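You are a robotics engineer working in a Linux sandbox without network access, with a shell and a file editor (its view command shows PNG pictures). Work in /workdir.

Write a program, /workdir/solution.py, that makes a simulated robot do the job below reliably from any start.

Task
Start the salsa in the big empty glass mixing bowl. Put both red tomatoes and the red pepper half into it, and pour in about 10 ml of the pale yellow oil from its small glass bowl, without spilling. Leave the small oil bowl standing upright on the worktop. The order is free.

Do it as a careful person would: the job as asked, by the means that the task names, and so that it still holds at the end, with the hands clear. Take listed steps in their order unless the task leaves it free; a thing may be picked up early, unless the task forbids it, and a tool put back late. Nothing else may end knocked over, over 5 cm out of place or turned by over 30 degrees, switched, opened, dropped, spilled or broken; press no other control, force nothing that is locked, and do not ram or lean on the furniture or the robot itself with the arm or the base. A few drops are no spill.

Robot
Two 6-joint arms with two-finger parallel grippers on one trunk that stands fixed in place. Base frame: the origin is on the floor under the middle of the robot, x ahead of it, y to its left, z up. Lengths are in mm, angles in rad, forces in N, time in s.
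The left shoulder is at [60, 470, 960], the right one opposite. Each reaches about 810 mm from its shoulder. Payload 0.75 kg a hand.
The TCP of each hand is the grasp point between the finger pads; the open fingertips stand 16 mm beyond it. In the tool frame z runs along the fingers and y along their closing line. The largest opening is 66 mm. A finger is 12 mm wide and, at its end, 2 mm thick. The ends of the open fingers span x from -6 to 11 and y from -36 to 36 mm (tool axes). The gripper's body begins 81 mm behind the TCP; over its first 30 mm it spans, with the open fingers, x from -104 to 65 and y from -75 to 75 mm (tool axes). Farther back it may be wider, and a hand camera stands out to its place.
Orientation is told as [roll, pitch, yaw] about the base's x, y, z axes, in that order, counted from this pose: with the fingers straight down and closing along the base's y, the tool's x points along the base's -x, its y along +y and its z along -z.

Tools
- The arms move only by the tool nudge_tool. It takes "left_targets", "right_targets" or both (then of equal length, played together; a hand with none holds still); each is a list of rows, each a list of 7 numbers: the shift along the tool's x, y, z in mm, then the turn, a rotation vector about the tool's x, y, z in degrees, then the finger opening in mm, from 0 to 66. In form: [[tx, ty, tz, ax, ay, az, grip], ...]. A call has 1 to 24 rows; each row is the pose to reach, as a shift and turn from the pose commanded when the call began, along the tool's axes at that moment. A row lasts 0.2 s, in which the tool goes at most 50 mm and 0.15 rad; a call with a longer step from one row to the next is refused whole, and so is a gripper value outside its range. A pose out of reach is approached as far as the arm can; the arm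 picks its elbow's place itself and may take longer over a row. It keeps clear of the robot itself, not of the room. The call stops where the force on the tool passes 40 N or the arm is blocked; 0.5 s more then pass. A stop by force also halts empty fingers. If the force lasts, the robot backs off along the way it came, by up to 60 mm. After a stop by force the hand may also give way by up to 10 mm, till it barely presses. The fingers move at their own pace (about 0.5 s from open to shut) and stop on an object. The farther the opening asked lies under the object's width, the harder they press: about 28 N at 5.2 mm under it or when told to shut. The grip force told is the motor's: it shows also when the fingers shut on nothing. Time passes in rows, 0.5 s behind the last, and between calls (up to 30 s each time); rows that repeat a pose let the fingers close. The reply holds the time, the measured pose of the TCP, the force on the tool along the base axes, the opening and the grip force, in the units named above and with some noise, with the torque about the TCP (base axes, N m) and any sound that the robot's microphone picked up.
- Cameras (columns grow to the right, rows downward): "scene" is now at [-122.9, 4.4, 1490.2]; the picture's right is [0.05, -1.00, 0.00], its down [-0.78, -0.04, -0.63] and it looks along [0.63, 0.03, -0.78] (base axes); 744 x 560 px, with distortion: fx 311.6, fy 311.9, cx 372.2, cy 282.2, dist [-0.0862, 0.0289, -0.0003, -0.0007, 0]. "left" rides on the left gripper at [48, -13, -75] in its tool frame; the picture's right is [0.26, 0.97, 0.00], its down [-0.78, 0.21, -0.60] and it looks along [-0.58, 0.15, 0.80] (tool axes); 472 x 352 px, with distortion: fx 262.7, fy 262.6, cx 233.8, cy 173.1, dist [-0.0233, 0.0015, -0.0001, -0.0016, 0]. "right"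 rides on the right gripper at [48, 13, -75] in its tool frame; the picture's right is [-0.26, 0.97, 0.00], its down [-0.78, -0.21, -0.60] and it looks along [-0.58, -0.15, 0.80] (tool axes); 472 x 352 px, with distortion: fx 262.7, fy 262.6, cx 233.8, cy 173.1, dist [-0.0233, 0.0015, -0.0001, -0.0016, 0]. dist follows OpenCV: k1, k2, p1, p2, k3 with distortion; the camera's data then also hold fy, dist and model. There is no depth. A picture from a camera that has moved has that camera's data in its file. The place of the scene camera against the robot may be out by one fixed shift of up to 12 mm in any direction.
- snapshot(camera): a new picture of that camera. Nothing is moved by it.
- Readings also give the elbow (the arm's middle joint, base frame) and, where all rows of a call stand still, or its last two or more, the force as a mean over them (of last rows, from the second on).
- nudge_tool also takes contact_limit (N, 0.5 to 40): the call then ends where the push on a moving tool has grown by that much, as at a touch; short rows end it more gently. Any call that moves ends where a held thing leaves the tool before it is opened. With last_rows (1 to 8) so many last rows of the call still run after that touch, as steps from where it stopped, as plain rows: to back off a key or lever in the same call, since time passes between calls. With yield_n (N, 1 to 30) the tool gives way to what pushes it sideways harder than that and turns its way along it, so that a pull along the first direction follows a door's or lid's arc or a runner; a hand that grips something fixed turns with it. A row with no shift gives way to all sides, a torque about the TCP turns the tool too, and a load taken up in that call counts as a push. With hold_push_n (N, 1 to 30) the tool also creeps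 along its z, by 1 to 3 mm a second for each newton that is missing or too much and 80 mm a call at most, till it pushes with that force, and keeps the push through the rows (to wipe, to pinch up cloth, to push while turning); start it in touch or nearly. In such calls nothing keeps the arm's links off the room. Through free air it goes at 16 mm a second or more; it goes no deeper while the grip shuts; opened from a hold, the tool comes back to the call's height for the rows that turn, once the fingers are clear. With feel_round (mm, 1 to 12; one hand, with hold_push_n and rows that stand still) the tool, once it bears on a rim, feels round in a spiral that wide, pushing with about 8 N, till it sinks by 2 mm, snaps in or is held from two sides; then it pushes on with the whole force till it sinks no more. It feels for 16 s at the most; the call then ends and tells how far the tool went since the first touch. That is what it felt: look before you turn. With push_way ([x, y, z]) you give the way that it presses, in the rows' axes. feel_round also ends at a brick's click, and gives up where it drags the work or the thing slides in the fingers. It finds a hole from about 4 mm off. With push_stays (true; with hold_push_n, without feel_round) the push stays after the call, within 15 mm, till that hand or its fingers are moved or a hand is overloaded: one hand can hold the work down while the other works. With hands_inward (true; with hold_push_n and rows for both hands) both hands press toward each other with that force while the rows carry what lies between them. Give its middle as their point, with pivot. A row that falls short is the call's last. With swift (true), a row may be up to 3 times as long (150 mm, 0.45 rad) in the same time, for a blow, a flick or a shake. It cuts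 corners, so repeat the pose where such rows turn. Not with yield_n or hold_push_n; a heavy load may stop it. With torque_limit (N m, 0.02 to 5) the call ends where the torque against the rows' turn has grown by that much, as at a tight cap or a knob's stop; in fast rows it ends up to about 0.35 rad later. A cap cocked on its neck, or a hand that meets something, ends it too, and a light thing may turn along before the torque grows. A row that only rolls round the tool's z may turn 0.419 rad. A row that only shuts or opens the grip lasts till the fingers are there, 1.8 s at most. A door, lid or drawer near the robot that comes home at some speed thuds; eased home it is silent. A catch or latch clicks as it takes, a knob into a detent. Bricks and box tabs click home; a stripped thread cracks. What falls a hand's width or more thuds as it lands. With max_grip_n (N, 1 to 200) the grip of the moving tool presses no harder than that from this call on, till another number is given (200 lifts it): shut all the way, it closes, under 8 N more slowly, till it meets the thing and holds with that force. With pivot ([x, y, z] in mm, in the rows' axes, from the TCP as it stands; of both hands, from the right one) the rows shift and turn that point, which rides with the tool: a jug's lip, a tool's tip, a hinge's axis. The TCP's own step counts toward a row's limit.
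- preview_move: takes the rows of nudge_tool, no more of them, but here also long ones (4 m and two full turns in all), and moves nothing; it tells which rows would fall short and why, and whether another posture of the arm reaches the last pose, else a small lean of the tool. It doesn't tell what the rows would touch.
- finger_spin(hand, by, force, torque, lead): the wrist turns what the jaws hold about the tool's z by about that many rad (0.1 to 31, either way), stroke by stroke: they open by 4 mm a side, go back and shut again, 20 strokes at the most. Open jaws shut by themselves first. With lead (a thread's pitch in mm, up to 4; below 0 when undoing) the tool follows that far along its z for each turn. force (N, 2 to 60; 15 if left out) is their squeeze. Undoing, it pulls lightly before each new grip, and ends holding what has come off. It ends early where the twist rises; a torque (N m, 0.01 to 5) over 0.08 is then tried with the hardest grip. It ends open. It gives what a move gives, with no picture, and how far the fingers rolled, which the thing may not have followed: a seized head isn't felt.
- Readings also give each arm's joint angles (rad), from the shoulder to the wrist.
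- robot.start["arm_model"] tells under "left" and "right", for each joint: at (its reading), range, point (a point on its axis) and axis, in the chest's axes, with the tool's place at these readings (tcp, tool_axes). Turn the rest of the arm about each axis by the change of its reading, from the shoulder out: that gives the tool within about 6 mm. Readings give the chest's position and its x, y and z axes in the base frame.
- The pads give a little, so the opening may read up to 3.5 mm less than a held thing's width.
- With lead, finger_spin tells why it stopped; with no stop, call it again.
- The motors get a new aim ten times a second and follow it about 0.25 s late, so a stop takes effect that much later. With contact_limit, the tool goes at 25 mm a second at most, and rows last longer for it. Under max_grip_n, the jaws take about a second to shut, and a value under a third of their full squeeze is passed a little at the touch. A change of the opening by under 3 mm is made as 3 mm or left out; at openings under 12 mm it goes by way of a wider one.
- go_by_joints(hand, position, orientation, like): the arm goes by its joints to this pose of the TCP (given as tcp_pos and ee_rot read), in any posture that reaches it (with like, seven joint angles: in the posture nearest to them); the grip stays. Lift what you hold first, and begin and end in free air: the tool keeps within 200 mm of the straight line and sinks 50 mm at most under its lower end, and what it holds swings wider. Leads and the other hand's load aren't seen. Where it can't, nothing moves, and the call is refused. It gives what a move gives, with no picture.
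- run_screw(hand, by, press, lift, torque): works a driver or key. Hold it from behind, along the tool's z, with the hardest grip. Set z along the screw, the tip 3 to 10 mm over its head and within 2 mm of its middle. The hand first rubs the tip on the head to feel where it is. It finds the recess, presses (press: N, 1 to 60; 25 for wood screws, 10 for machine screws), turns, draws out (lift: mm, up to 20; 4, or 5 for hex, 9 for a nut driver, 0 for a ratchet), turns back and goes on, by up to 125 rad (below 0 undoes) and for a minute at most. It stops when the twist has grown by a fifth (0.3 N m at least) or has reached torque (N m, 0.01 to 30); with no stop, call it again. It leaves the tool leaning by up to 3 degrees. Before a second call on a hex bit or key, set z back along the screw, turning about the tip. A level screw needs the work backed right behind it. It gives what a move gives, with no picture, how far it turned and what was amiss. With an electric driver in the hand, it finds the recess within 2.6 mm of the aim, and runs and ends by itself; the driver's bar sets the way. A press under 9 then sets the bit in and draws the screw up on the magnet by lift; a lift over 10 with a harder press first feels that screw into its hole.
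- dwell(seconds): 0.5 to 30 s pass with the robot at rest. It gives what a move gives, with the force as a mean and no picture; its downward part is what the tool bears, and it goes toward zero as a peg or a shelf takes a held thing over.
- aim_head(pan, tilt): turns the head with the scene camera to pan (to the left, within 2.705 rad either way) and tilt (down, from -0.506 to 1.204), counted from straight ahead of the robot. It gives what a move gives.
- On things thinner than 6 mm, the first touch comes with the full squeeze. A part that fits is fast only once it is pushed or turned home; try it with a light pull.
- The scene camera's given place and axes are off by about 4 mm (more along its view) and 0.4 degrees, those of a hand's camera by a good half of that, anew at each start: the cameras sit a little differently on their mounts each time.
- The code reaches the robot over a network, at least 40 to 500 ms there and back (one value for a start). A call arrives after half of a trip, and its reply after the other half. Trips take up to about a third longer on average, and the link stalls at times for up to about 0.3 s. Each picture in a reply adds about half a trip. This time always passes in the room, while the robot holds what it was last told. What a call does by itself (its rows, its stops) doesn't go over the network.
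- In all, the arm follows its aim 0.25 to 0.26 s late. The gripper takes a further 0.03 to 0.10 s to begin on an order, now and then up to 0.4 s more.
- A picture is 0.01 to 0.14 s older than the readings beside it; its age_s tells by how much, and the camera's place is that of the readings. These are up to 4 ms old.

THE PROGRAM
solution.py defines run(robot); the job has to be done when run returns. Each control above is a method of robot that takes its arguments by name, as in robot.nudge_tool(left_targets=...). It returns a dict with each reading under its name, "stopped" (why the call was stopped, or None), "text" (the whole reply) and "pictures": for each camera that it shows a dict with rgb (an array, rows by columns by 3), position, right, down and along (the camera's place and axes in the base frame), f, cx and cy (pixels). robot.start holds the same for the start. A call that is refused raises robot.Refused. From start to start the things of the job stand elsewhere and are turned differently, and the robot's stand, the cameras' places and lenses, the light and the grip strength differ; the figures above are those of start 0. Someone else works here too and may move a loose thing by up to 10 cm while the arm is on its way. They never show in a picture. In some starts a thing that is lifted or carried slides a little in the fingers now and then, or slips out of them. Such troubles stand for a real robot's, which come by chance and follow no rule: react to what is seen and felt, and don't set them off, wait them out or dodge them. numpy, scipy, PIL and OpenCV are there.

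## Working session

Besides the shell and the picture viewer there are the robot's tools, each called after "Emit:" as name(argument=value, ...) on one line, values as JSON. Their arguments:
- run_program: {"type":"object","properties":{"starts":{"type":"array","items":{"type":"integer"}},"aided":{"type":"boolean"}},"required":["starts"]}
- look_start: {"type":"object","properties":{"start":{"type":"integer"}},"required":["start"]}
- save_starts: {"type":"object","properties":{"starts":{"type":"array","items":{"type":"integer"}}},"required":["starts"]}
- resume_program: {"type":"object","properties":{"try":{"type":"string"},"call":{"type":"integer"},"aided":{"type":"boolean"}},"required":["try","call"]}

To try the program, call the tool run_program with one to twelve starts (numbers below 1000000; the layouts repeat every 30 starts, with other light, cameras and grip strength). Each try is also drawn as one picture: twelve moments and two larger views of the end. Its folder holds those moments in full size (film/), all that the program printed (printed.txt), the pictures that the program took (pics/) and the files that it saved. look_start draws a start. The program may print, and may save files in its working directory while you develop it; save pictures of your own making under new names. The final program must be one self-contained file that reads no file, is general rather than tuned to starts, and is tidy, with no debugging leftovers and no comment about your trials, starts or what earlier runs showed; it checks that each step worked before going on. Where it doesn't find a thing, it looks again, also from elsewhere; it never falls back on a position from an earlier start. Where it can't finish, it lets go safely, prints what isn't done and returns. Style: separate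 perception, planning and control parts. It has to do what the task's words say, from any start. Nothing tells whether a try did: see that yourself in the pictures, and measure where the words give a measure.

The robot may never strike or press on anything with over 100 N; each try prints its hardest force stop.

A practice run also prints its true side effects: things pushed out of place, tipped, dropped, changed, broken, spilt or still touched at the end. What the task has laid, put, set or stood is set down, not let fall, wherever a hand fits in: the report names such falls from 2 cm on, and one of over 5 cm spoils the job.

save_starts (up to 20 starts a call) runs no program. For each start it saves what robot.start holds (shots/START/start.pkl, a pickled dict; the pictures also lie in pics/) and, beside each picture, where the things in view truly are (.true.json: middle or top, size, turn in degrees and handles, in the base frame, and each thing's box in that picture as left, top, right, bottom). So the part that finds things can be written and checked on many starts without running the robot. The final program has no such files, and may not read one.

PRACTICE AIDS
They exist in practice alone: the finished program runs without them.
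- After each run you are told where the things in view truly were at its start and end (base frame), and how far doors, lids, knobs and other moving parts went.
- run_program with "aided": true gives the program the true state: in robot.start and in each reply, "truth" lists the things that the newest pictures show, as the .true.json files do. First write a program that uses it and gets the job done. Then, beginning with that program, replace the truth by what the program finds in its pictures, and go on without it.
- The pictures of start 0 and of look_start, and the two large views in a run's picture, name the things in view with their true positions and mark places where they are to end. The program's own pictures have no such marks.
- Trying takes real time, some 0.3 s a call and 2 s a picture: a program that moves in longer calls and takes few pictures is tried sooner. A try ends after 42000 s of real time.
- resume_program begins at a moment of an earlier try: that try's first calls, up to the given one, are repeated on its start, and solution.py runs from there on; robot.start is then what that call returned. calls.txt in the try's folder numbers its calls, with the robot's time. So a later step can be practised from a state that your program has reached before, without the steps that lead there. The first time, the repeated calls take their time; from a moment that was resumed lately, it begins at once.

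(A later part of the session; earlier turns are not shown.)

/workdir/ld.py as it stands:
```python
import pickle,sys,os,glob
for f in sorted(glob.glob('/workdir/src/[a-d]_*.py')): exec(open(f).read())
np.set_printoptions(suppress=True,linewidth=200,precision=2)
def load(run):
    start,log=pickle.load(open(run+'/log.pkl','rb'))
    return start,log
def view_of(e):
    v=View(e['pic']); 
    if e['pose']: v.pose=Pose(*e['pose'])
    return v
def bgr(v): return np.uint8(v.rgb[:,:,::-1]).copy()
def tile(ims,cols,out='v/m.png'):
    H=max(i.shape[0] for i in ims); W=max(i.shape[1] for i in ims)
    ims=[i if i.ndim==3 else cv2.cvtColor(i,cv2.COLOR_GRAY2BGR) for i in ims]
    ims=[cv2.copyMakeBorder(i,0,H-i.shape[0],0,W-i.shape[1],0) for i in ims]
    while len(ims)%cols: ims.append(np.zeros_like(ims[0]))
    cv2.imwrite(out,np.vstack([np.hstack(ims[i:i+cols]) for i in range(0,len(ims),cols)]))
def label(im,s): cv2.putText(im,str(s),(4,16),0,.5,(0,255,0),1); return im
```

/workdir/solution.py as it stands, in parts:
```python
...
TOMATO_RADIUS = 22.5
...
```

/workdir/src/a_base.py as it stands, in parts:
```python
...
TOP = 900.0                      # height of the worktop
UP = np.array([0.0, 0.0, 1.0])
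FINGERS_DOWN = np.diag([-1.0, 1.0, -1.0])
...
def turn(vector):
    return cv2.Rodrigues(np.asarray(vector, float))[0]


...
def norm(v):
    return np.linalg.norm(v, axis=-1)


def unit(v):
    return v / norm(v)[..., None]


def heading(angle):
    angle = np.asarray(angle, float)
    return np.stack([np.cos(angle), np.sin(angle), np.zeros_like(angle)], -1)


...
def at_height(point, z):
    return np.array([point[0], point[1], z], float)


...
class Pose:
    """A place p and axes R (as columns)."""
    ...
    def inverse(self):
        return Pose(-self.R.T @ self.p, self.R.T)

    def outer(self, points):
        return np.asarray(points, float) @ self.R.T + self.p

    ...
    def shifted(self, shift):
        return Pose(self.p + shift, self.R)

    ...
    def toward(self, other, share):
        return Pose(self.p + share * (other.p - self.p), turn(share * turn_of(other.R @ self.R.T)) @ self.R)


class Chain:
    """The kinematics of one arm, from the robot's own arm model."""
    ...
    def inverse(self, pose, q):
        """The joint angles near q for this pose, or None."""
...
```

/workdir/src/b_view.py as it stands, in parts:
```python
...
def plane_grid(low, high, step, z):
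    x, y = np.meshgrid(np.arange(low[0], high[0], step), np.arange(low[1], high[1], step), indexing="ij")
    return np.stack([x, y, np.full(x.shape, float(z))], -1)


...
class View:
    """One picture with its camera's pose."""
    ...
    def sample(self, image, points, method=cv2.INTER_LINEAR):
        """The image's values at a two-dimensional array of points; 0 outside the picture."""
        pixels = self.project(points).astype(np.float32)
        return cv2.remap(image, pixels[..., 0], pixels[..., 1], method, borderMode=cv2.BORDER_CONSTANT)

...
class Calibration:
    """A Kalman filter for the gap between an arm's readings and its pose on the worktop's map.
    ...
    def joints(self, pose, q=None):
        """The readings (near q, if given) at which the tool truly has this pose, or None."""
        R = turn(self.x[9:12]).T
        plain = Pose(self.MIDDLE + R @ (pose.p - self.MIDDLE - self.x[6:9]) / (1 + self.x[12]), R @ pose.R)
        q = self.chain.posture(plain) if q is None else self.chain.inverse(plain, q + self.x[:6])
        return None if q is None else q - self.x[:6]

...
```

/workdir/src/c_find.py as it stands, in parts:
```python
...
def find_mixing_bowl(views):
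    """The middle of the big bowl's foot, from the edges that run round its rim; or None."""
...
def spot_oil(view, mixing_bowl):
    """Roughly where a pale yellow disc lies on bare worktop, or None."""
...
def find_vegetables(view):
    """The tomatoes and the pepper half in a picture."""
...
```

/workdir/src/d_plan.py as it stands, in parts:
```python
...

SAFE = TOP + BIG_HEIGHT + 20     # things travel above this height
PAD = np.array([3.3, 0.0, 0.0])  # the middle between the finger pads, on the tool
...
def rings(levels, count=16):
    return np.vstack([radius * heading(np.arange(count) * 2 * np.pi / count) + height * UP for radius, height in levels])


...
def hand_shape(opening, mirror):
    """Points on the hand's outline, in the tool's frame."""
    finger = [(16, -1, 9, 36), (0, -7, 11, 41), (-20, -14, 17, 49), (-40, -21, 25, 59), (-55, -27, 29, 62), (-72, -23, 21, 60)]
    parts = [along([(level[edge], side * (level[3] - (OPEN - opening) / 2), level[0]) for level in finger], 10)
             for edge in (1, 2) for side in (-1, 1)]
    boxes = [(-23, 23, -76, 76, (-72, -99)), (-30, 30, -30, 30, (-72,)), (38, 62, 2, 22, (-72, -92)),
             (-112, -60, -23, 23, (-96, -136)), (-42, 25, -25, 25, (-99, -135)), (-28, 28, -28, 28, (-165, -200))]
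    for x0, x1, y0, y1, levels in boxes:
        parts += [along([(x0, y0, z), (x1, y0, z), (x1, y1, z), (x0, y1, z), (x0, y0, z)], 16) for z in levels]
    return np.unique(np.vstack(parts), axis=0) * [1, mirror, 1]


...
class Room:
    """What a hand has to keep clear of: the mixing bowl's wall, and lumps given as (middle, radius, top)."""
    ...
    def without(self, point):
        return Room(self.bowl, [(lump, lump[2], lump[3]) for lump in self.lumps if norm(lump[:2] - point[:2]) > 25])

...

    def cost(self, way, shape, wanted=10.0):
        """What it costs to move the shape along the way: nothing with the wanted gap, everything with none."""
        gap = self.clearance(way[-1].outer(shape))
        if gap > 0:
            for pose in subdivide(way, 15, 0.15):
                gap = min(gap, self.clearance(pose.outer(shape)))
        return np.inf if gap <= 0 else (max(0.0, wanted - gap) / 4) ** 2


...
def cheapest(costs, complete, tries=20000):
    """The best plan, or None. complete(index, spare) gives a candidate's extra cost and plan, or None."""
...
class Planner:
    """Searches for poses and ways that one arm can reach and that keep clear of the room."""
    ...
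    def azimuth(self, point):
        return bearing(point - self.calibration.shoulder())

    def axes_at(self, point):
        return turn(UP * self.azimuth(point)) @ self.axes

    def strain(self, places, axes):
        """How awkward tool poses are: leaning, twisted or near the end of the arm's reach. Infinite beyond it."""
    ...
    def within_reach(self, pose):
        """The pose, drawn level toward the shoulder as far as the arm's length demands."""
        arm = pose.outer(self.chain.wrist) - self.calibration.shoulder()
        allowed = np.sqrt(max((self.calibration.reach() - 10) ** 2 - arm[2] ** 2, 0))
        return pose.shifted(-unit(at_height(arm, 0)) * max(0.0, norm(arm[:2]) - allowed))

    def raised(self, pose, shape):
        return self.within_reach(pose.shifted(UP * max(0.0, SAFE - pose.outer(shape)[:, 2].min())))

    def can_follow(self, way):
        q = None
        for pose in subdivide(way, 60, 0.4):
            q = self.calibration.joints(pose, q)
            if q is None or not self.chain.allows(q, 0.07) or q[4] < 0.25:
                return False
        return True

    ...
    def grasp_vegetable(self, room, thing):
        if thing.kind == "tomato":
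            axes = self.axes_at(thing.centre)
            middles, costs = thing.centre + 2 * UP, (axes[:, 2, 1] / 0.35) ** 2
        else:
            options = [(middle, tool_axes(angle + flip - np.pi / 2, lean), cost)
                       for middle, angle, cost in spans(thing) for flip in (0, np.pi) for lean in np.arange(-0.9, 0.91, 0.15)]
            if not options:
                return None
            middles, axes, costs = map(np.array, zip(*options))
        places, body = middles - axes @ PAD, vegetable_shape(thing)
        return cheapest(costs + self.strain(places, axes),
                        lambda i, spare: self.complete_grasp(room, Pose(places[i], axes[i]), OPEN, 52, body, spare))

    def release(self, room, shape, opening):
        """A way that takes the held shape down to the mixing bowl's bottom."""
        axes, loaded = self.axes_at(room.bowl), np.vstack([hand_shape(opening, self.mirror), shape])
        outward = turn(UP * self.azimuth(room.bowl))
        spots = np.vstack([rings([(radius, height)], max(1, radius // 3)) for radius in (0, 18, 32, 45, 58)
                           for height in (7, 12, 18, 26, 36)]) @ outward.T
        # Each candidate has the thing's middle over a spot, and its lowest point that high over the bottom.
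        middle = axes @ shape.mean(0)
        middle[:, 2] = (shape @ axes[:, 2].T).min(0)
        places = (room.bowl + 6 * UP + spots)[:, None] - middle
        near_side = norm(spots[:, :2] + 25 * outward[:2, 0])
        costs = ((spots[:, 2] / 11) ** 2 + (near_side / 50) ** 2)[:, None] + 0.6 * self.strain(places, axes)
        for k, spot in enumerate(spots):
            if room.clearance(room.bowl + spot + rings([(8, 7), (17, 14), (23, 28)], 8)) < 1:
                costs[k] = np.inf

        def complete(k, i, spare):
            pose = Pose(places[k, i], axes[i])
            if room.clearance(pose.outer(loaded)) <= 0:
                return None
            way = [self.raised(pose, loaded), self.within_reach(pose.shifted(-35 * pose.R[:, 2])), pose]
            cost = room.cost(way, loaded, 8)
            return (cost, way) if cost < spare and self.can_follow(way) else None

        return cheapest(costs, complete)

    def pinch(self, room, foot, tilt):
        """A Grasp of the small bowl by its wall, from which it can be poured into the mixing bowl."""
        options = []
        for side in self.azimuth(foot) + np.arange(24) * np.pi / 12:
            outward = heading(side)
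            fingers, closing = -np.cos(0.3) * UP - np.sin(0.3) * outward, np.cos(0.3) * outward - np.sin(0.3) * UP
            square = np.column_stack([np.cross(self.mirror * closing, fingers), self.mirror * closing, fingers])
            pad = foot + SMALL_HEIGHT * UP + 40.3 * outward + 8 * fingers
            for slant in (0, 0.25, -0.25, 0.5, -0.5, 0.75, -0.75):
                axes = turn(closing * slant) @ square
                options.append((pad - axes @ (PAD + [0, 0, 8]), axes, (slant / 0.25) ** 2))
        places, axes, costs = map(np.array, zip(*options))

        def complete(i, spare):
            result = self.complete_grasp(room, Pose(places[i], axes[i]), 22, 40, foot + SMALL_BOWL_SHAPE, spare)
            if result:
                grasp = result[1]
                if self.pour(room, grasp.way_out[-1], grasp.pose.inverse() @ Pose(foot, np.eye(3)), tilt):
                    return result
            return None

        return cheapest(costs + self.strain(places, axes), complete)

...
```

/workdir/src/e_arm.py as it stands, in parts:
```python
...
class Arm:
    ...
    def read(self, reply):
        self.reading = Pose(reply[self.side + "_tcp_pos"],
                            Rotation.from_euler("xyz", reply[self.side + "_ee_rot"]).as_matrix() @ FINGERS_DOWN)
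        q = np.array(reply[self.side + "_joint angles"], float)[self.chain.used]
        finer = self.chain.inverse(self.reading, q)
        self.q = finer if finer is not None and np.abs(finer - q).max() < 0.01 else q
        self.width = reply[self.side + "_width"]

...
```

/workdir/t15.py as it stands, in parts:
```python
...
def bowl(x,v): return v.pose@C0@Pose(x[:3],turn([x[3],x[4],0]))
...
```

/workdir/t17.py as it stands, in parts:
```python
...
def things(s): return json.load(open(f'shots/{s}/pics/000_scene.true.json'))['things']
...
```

View /workdir/start0/pics/000_scene.png

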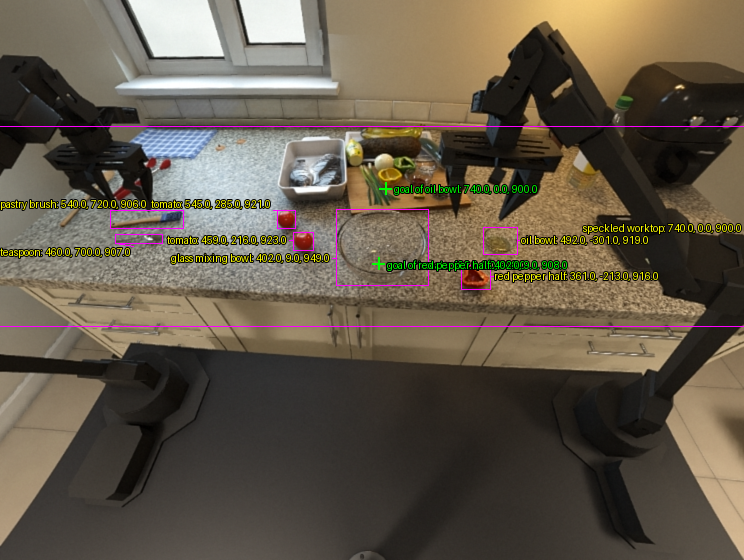

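```bash
cd /workdir && python3 - <<'EOF'
import re
s=open('src/d_plan.py').read()
old=s[s.index("    def release(self"):s.index("    def pinch(self")]
new='''    def release(self, room, contents, shape, opening):
        """How far the held shape has to fall, and the way that takes it down into the mixing bowl; or None."""
        hand, axes = hand_shape(opening, self.mirror), self.axes_at(room.bowl)
        axes = axes[self.strain(room.bowl + 50 * UP - 45 * heading(self.azimuth(room.bowl)), axes) < 6]
        spots = np.vstack([rings([(radius, 0)], max(1, radius // 3)) for radius in (0, 16, 28, 40, 50)])
        places = room.bowl + (spots @ turn(UP * self.azimuth(room.bowl)).T)[:, None] - axes @ shape.mean(0)
        for points, margin, first in ((shape, 2, True), (hand[hand[:, 2] > -140], 6, False)):
            heights = room.resting_heights(contents, places, points @ axes.transpose(0, 2, 1), margin)
            places[..., 2] = heights if first else np.maximum(places[..., 2], heights)
        falls = places[..., 2] + (shape @ axes[:, 2].T).min(0) - BOWL_FLOOR
        costs = (falls / 8) ** 2 + 0.4 * self.strain(places, axes) + (norm(spots)[:, None] / 60) ** 2
        loaded = np.vstack([hand, shape])

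        def complete(k, i, spare):
            pose = Pose(places[k, i], axes[i])
            way = [self.raised(pose, loaded), self.within_reach(pose.shifted(35 * UP)), pose]
            cost = room.cost(way[:2] + [way[1].toward(pose, 0.8)], loaded, 6)
            return (cost, (falls[k, i], way)) if cost < spare and self.can_follow(way) else None

        return cheapest(np.where(falls < 44, costs, np.inf), complete, 1500)

'''
s=s.replace(old,new)
s=s.replace('''    def cost(self, way, shape, wanted=10.0):''','''    def resting_heights(self, contents, places, shapes, margin):
        """How low each shape's origin can come over each place, over the bowl and the balls that lie in it."""
        grid = plane_grid(self.bowl - 250, self.bowl + 250, 2, 0)[..., :2]
        profile = TOP + np.where(self.GAPS < margin, np.arange(300)[:, None], 0).max(0)
        floor = profile[np.minimum(norm(grid - self.bowl[:2]) + 0.5, 299).astype(int)]
        for ball in contents:
            rise = (TOMATO_RADIUS + margin / 2) ** 2 - norm(grid - ball[:2]) ** 2
            floor = np.maximum(floor, (ball[2] + np.sqrt(np.abs(rise))) * (rise > 0))
        heights = []
        for place in places:
            cells = np.clip((place[:, None, :2] + shapes[..., :2] - grid[0, 0]) / 2 + 0.5, 0, 249).astype(int)
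            heights.append((floor[cells[..., 0], cells[..., 1]] - shapes[..., 2]).max(1))
        return np.array(heights)

    def cost(self, way, shape, wanted=10.0):''')
s=s.replace("SAFE = TOP","BOWL_FLOOR = TOP + 6\nSAFE = TOP",1)
s=s.replace("boxes = [(-23, 23, -76, 76, (-72, -99)), (-30, 30, -30, 30, (-72,)),","boxes = [(-23, 23, -76, 76, (-79, -99)), (-30, 30, -30, 30, (-79,)),")
s=s.replace("thing.centre + 2 * UP, (axes","thing.centre + 6 * UP, (axes")
open('src/d_plan.py','w').write(s)
EOF
cat > t21.py <<'EOF'
from t17 import *
import time
def desc(p,P): 
    q=P.calibration.joints(p); return 'lean %.2f'%(np.arccos(-p.R[2,2]))
for s in map(int,sys.argv[1:]):
    st=pickle.load(open(f'shots/{s}/start.pkl','rb')); v=View(st['pictures']['scene']); PL={}
    for h,m in (('right',1),('left',-1)):
        t=Pose(st[h+'_tcp_pos'],Rotation.from_euler('xyz',st[h+'_ee_rot']).as_matrix()@FINGERS_DOWN)
        PL[h]=Planner(Calibration(Chain(st['arm_model'][h],Pose([0,0,960],np.eye(3))),t.inverse()@View(st['pictures'][h]).pose),m)
    big=find_mixing_bowl([v]); F=find_vegetables(v); oil=at_height(spot_oil(v,big),TOP)
    lumps=[(oil,42,938)]+[(f.centre,25 if f.kind=='tomato' else 36,946 if f.kind=='tomato' else 931) for f in F]
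    room=Room(big,lumps); line='%2d dL %.0f dR %.0f'%(s,norm((big-[60,470,0])[:2]),norm((big-[60,-470,0])[:2])); contents=[]
    t0=time.time()
    for f in sorted(F,key=lambda f:f.kind,reverse=True):
        room=room.without(f.centre); res={}
        for h in (('left','right') if f.kind=='tomato' else ('right',)):
            P=PL[h]
            g=P.grasp_vegetable(room,f); r=g and P.release(room,contents,g.shape,62 if f.kind=='tomato' else 66)
            res[h]=(g,r)
            line+=' | %s %s '%(f.kind[:3],h[0])+('-' if not g else 'none' if not r else 'fall %2.0f %s'%(r[0],desc(r[1][-1],P)[5:]))
        g,r=min([x for x in res.values() if x[1]],key=lambda x:x[1][0],default=(None,None))
        if r:
            c=r[1][-1].outer(g.shape).mean(0)
            if not contents: contents=[at_height(big,928)]
            elif len(contents)==1:
                d=unit(at_height(c-big,0)); contents=[at_height(big+d*30,928),at_height(big-d*17,928)]
    print(line,'%.1fs'%(time.time()-t0))
EOF
python3 t21.py $(seq 0 29)
```

```text
 0 dL 572 dR 591 | tom l fall  1 0.15 | tom r - | tom l fall 13 0.42 | tom r - | pep r fall 17 0.00 1.0s
 1 dL 609 dR 530 | tom l fall  1 0.30 | tom r fall  1 0.00 | tom l fall 12 0.66 | tom r - | pep r fall 14 0.30 1.4s
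 2 dL 582 dR 555 | tom l fall  1 0.15 | tom r fall  1 0.15 | tom l fall 13 0.54 | tom r - | pep r fall 18 0.15 1.3s
 3 dL 710 dR 666 | tom l fall 15 1.00 | tom r - | tom l fall 24 1.00 | tom r - | pep r fall 27 0.90 0.4s
 4 dL 640 dR 631 | tom l fall  1 0.54 | tom r - | tom l fall 12 0.66 | tom r - | pep r fall 24 0.66 0.6s
 5 dL 582 dR 595 | tom l fall  1 0.15 | tom r - | tom l fall 12 0.42 | tom r - | pep r fall 21 0.00 1.0s
 6 dL 681 dR 518 | tom l fall  3 0.78 | tom r fall  1 0.00 | tom l fall 13 0.90 | tom r fall 13 0.15 | pep r fall 16 0.30 1.5s
 7 dL 492 dR 658 | tom l fall  1 0.00 | tom r - | tom l fall 12 0.54 | tom r - | pep r fall 24 0.66 1.1s
 8 dL 542 dR 632 | tom l fall  1 0.00 | tom r - | tom l fall 12 0.54 | tom r - | pep r fall 21 0.30 1.0s
 9 dL 652 dR 604 | tom l fall  1 0.54 | tom r - | tom l fall 12 0.66 | tom r - | pep r fall 20 0.15 0.7s
10 dL 641 dR 586 | tom l fall  1 0.54 | tom r fall  1 0.15 | tom l fall 14 0.66 | tom r - | pep r fall 23 0.15 1.0s
11 dL 575 dR 562 | tom l fall  1 0.15 | tom r - | tom l fall 12 0.66 | tom r - | pep r fall 20 0.42 1.0s
12 dL 569 dR 552 | tom l fall  1 0.15 | tom r - | tom l fall 13 0.54 | tom r - | pep r fall 15 0.15 1.1s
13 dL 677 dR 520 | tom l fall  1 0.66 | tom r fall  1 0.00 | tom l fall 12 0.90 | tom r - | pep r fall 16 0.30 1.1s
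14 dL 587 dR 602 | tom l fall  1 0.15 | tom r - | tom l fall 13 0.42 | tom r - | pep r fall 19 0.42 0.9s
15 dL 661 dR 510 | tom l fall  1 0.54 | tom r fall  1 0.00 | tom l fall 14 0.78 | tom r - | pep r fall 15 0.15 1.3s
16 dL 685 dR 512 | tom l fall  2 0.78 | tom r - | tom l fall 15 0.90 | tom r - | pep r fall 17 0.00 0.8s
17 dL 632 dR 563 | tom l fall  1 0.42 | tom r - | tom l fall 14 0.66 | tom r - | pep r fall 19 0.15 0.8s
18 dL 569 dR 598 | tom l fall  1 0.15 | tom r fall  1 0.30 | tom l fall 13 0.30 | tom r - | pep r fall 16 0.42 1.3s
19 dL 606 dR 621 | tom l fall  1 0.30 | tom r - | tom l fall 12 0.78 | tom r - | pep r fall 22 0.66 0.8s
20 dL 697 dR 620 | tom l fall 13 0.90 | tom r - | tom l fall 14 0.90 | tom r - | pep r fall 19 0.54 0.5s
21 dL 651 dR 516 | tom l fall  1 0.54 | tom r - | tom l fall 13 0.90 | tom r - | pep r fall 16 0.15 0.8s
22 dL 717 dR 526 | tom l fall 34 1.00 | tom r fall  1 0.00 | tom l fall 34 1.00 | tom r fall 12 0.15 | pep r fall 15 0.30 1.5s
23 dL 638 dR 582 | tom l fall  1 0.54 | tom r - | tom l fall 13 0.66 | tom r - | pep r fall 19 0.54 0.8s
24 dL 613 dR 565 | tom l fall  1 0.30 | tom r - | tom l fall 12 0.66 | tom r - | pep r fall 19 0.30 0.9s
25 dL 668 dR 631 | tom l fall  1 0.66 | tom r - | tom l fall 13 0.90 | tom r - | pep r fall 23 0.66 0.5s
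26 dL 634 dR 622 | tom l fall  1 0.42 | tom r - | tom l fall 12 0.66 | tom r - | pep r fall 21 0.54 0.7s
27 dL 628 dR 527 | tom l fall  1 0.30 | tom r - | tom l fall 12 0.66 | tom r - | pep r fall 16 0.30 0.9s
28 dL 615 dR 558 | tom l fall  1 0.30 | tom r - | tom l fall 12 0.66 | tom r - | pep r fall 18 0.30 0.8s
29 dL 494 dR 604 | tom l fall  1 0.00 | tom r - | tom l fall 13 0.15 | tom r - | pep r fall 13 0.42 1.2s
```

```bash
cd /workdir && python3 - <<'EOF'
s=open('src/d_plan.py').read()
s=s.replace("def release(self, room, contents, shape, opening):","def release(self, room, contents, shape, opening, wish):")
s=s.replace("(norm(spots)[:, None] / 60) ** 2","(norm(spots - wish)[:, None] / 25) ** 2")
s=s.replace('''        spots = np.vstack([rings([(radius, 0)], max(1, radius // 3)) for radius in (0, 16, 28, 40, 50)])
        places = room.bowl + (spots @ turn(UP * self.azimuth(room.bowl)).T)[:, None] - axes @ shape.mean(0)
''','''        spots = np.vstack([rings([(radius, 0)], max(1, radius // 3)) for radius in (0, 16, 26, 34, 42, 50)])
        places = room.bowl + spots[:, None] - axes @ shape.mean(0)
''')
open('src/d_plan.py','w').write(s)
s=open('t21.py').read()
s=s.replace("reverse=True","reverse=False").replace("else 66)","else 66,heading(PL['left'].azimuth(big))*(30 if f.kind!='tomato' else -10))")
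s=s[:s.index("            if not contents")]+'''            if not contents: contents=[at_height(c+9*heading(a),928) for a in (0,2.1,4.2)]; pep=at_height(c,928)
            elif len(contents)==3:
                c=at_height(c,928); m=at_height(big,928)
                for k in range(60):
                    c=c+unit(m-c+1e-6)*min(1,norm(m-c))
                    if norm(c-pep)<50: c=pep+unit(c-pep)*50
                contents.append(c)
            line+=' @%s'%((r[1][-1].outer(g.shape).mean(0)-big)[:2].round(),)
    print(line,'%.1fs'%(time.time()-t0))
'''
open('t22.py','w').write(s)
EOF
python3 t22.py $(seq 0 29)
```

```text
 0 dL 572 dR 591 | pep r fall  1 0.30 @[ 18. -18.] | tom l fall  1 0.00 | tom r - @[-22.  26.] | tom l fall 12 0.15 | tom r - @[26. 33.] 1.3s
 1 dL 609 dR 530 | pep r fall  1 0.15 @[ 18. -18.] | tom l fall  3 0.15 | tom r fall  1 0.00 @[-5. 34.] | tom l fall 16 0.30 | tom r - @[35. 35.] 1.9s
 2 dL 582 dR 555 | pep r fall  1 0.00 @[ 18. -18.] | tom l fall  1 0.00 | tom r fall  1 0.15 @[-22.  26.] | tom l fall 15 0.15 | tom r - @[26. 33.] 1.7s
 3 dL 710 dR 666 | pep r fall  1 0.66 @[34. -0.] | tom l fall 39 1.00 | tom r - @[ 26. -33.] | tom l fall 39 0.66 | tom r - @[-33. -10.] 0.5s
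 4 dL 640 dR 631 | pep r fall  1 0.42 @[ 18. -18.] | tom l fall 21 0.30 | tom r - @[-18.  18.] | tom l fall 25 0.66 | tom r - @[26. 33.] 0.8s
 5 dL 582 dR 595 | pep r fall  2 0.15 @[  5. -15.] | tom l fall  5 0.00 | tom r - @[-26.  33.] | tom l fall 15 0.42 | tom r - @[26. 33.] 1.2s
 6 dL 681 dR 518 | pep r fall  1 0.15 @[ 18. -18.] | tom l fall 30 0.54 | tom r fall  1 0.15 @[-22.  26.] | tom l fall 31 0.90 | tom r fall 10 0.30 @[26. 33.] 1.9s
 7 dL 492 dR 658 | pep r fall  7 0.54 @[34.  0.] | tom l fall  1 0.00 | tom r - @[-18.  18.] | tom l fall 15 0.15 | tom r - @[-0. 50.] 1.4s
 8 dL 542 dR 632 | pep r fall  4 0.42 @[ 29. -18.] | tom l fall  1 0.00 | tom r - @[-18.  18.] | tom l fall 14 0.15 | tom r - @[-26. -33.] 1.3s
 9 dL 652 dR 604 | pep r fall  4 0.30 @[ 18. -18.] | tom l fall 22 0.30 | tom r - @[-18.  18.] | tom l fall 31 0.54 | tom r - @[-22. -26.] 0.8s
10 dL 641 dR 586 | pep r fall  2 0.30 @[ 18. -18.] | tom l fall 16 0.30 | tom r fall  2 0.15 @[-22.  26.] | tom l fall 29 0.42 | tom r - @[38. 18.] 1.2s
11 dL 575 dR 562 | pep r fall  1 0.15 @[ 18. -18.] | tom l fall  1 0.00 | tom r - @[-22.  26.] | tom l fall 13 0.15 | tom r - @[26. 33.] 1.2s
12 dL 569 dR 552 | pep r fall  1 0.15 @[ 18. -18.] | tom l fall  1 0.00 | tom r - @[-22.  26.] | tom l fall 13 0.15 | tom r - @[26. 33.] 1.3s
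13 dL 677 dR 520 | pep r fall  1 0.15 @[ 18. -18.] | tom l fall 30 0.54 | tom r fall  1 0.15 @[-5. 34.] | tom l fall 30 0.90 | tom r - @[-19. -46.] 1.4s
14 dL 587 dR 602 | pep r fall  3 0.30 @[ 18. -18.] | tom l fall  1 0.00 | tom r - @[-22.  26.] | tom l fall 15 0.15 | tom r - @[26. 33.] 1.1s
15 dL 661 dR 510 | pep r fall  1 0.15 @[ 18. -18.] | tom l fall 26 0.42 | tom r fall  2 0.15 @[-22.  26.] | tom l fall 28 0.66 | tom r - @[-26. -33.] 1.5s
16 dL 685 dR 512 | pep r fall  1 0.15 @[ 18. -18.] | tom l fall 30 0.54 | tom r - @[-26.   0.] | tom l fall 32 0.90 | tom r - @[-19. -46.] 0.9s
17 dL 632 dR 563 | pep r fall  1 0.15 @[ 18. -18.] | tom l fall 12 0.30 | tom r - @[-33. -10.] | tom l fall 19 0.30 | tom r - @[26. 33.] 0.9s
18 dL 569 dR 598 | pep r fall  1 0.15 @[ 18. -18.] | tom l fall  1 0.00 | tom r fall  3 0.42 @[-22.  26.] | tom l fall 14 0.15 | tom r - @[26. 33.] 1.6s
19 dL 606 dR 621 | pep r fall  2 0.30 @[ 18. -18.] | tom l fall  4 0.15 | tom r - @[-33.  10.] | tom l fall 10 0.30 | tom r - @[26. 33.] 1.0s
20 dL 697 dR 620 | pep r fall  2 0.42 @[ 18. -18.] | tom l fall 39 0.66 | tom r - @[-13.  -9.] | tom l fall 40 0.66 | tom r - @[-13.  -9.] 0.6s
21 dL 651 dR 516 | pep r fall  1 0.15 @[ 18. -18.] | tom l fall 24 0.30 | tom r - @[-18.  18.] | tom l fall 27 0.66 | tom r - @[-26. -33.] 1.0s
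22 dL 717 dR 526 | pep r fall  2 0.15 @[ 18. -18.] | tom l none | tom r fall  1 0.15 @[-22.  26.] | tom l none | tom r fall 12 0.42 @[26. 33.] 1.8s
23 dL 638 dR 582 | pep r fall  1 0.30 @[ 18. -18.] | tom l fall 16 0.30 | tom r - @[-33. -10.] | tom l fall 26 0.42 | tom r - @[26. 33.] 1.0s
24 dL 613 dR 565 | pep r fall  1 0.15 @[ 18. -18.] | tom l fall  4 0.15 | tom r - @[-33.  10.] | tom l fall 11 0.30 | tom r - @[26. 33.] 1.1s
25 dL 668 dR 631 | pep r fall  1 0.42 @[ 18. -18.] | tom l fall 23 0.42 | tom r - @[-26.   0.] | tom l fall 31 0.66 | tom r - @[38. 18.] 0.6s
26 dL 634 dR 622 | pep r fall  4 0.42 @[ 18. -18.] | tom l fall 15 0.30 | tom r - @[-33. -10.] | tom l fall 24 0.54 | tom r - @[46. 19.] 0.8s
27 dL 628 dR 527 | pep r fall  1 0.15 @[ 18. -18.] | tom l fall  6 0.15 | tom r - @[-22.  26.] | tom l fall 22 0.54 | tom r - @[-38. -18.] 1.1s
28 dL 615 dR 558 | pep r fall  1 0.15 @[ 18. -18.] | tom l fall  4 0.15 | tom r - @[-33.  10.] | tom l fall 15 0.54 | tom r - @[-35. -35.] 1.0s
29 dL 494 dR 604 | pep r fall  1 0.15 @[ 18. -18.] | tom l fall  1 0.00 | tom r - @[-22.  26.] | tom l fall 14 0.00 | tom r - @[26. 33.] 1.5s
```

```bash
cd /workdir && cat > t23.py <<'EOF'
from t17 import *
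ims=[]
for s in range(0,30):
    st=pickle.load(open(f'shots/{s}/start.pkl','rb')); v=View(st['pictures']['scene'])
    P=plane_grid((220,-520),(800,520),2.6,TOP)
    im=np.uint8(v.sample(v.rgb,P))[::-1,::-1,::-1].copy()
    ims.append(label(im,s))
tile(ims,5)
print(json.dumps(things(0))[:1500])
EOF
python3 t23.py
```

```text
[{"name": "tomato", "centre": [459.0, 216.0, 923.0], "corners": [[481.0, 203.0, 923.0], [473.0, 236.0, 925.0], [441.0, 233.0, 923.0], [442.0, 197.0, 921.0]], "top_z": 944.0, "box": [293, 232, 313, 250]}, {"name": "glass mixing bowl", "centre": [402.0, 9.0, 949.0], "size": [210.0, 210.0, 99.0], "yaw": -164.0, "tilt": 0, "foot_top_z": [900.0, 999.0], "box": [336, 209, 428, 285]}, {"name": "tomato", "centre": [545.0, 285.0, 921.0], "corners": [[567.0, 273.0, 920.0], [557.0, 306.0, 922.0], [523.0, 297.0, 920.0], [534.0, 262.0, 921.0]], "top_z": 944.0, "box": [277, 210, 295, 228]}, {"name": "red pepper half", "centre": [361.0, -213.0, 916.0], "size": [66.0, 63.0, 31.0], "yaw": -127.0, "tilt": 0, "foot_top_z": [900.0, 931.0], "box": [461, 265, 490, 289]}, {"name": "oil bowl", "centre": [492.0, -301.0, 919.0], "size": [87.0, 87.0, 38.0], "yaw": -16.0, "tilt": 0, "foot_top_z": [900.0, 938.0], "box": [483, 227, 517, 254]}, {"name": "speckled worktop", "top": [740.0, 0.0, 900.0], "size": [2120.0, 840.0], "yaw": -90.0, "box": [-5, 126, 747, 326]}, {"name": "teaspoon", "centre": [460.0, 700.0, 907.0], "size": [140.0, 29.0, 14.0], "yaw": -82.0, "tilt": 0, "foot_top_z": [900.0, 914.0], "handles": [[457.0, 719.0, 907.0]], "box": [115, 234, 162, 243]}, {"name": "pastry brush", "centre": [540.0, 720.0, 906.0], "size": [206.0, 36.0, 11.0], "yaw": -75.0, "tilt": 0, "foot_top_z": [900.0, 911.0], "handles": [[530.0, 757.0, 905.0]], "box": [110, 210, 183, 228]}]
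```

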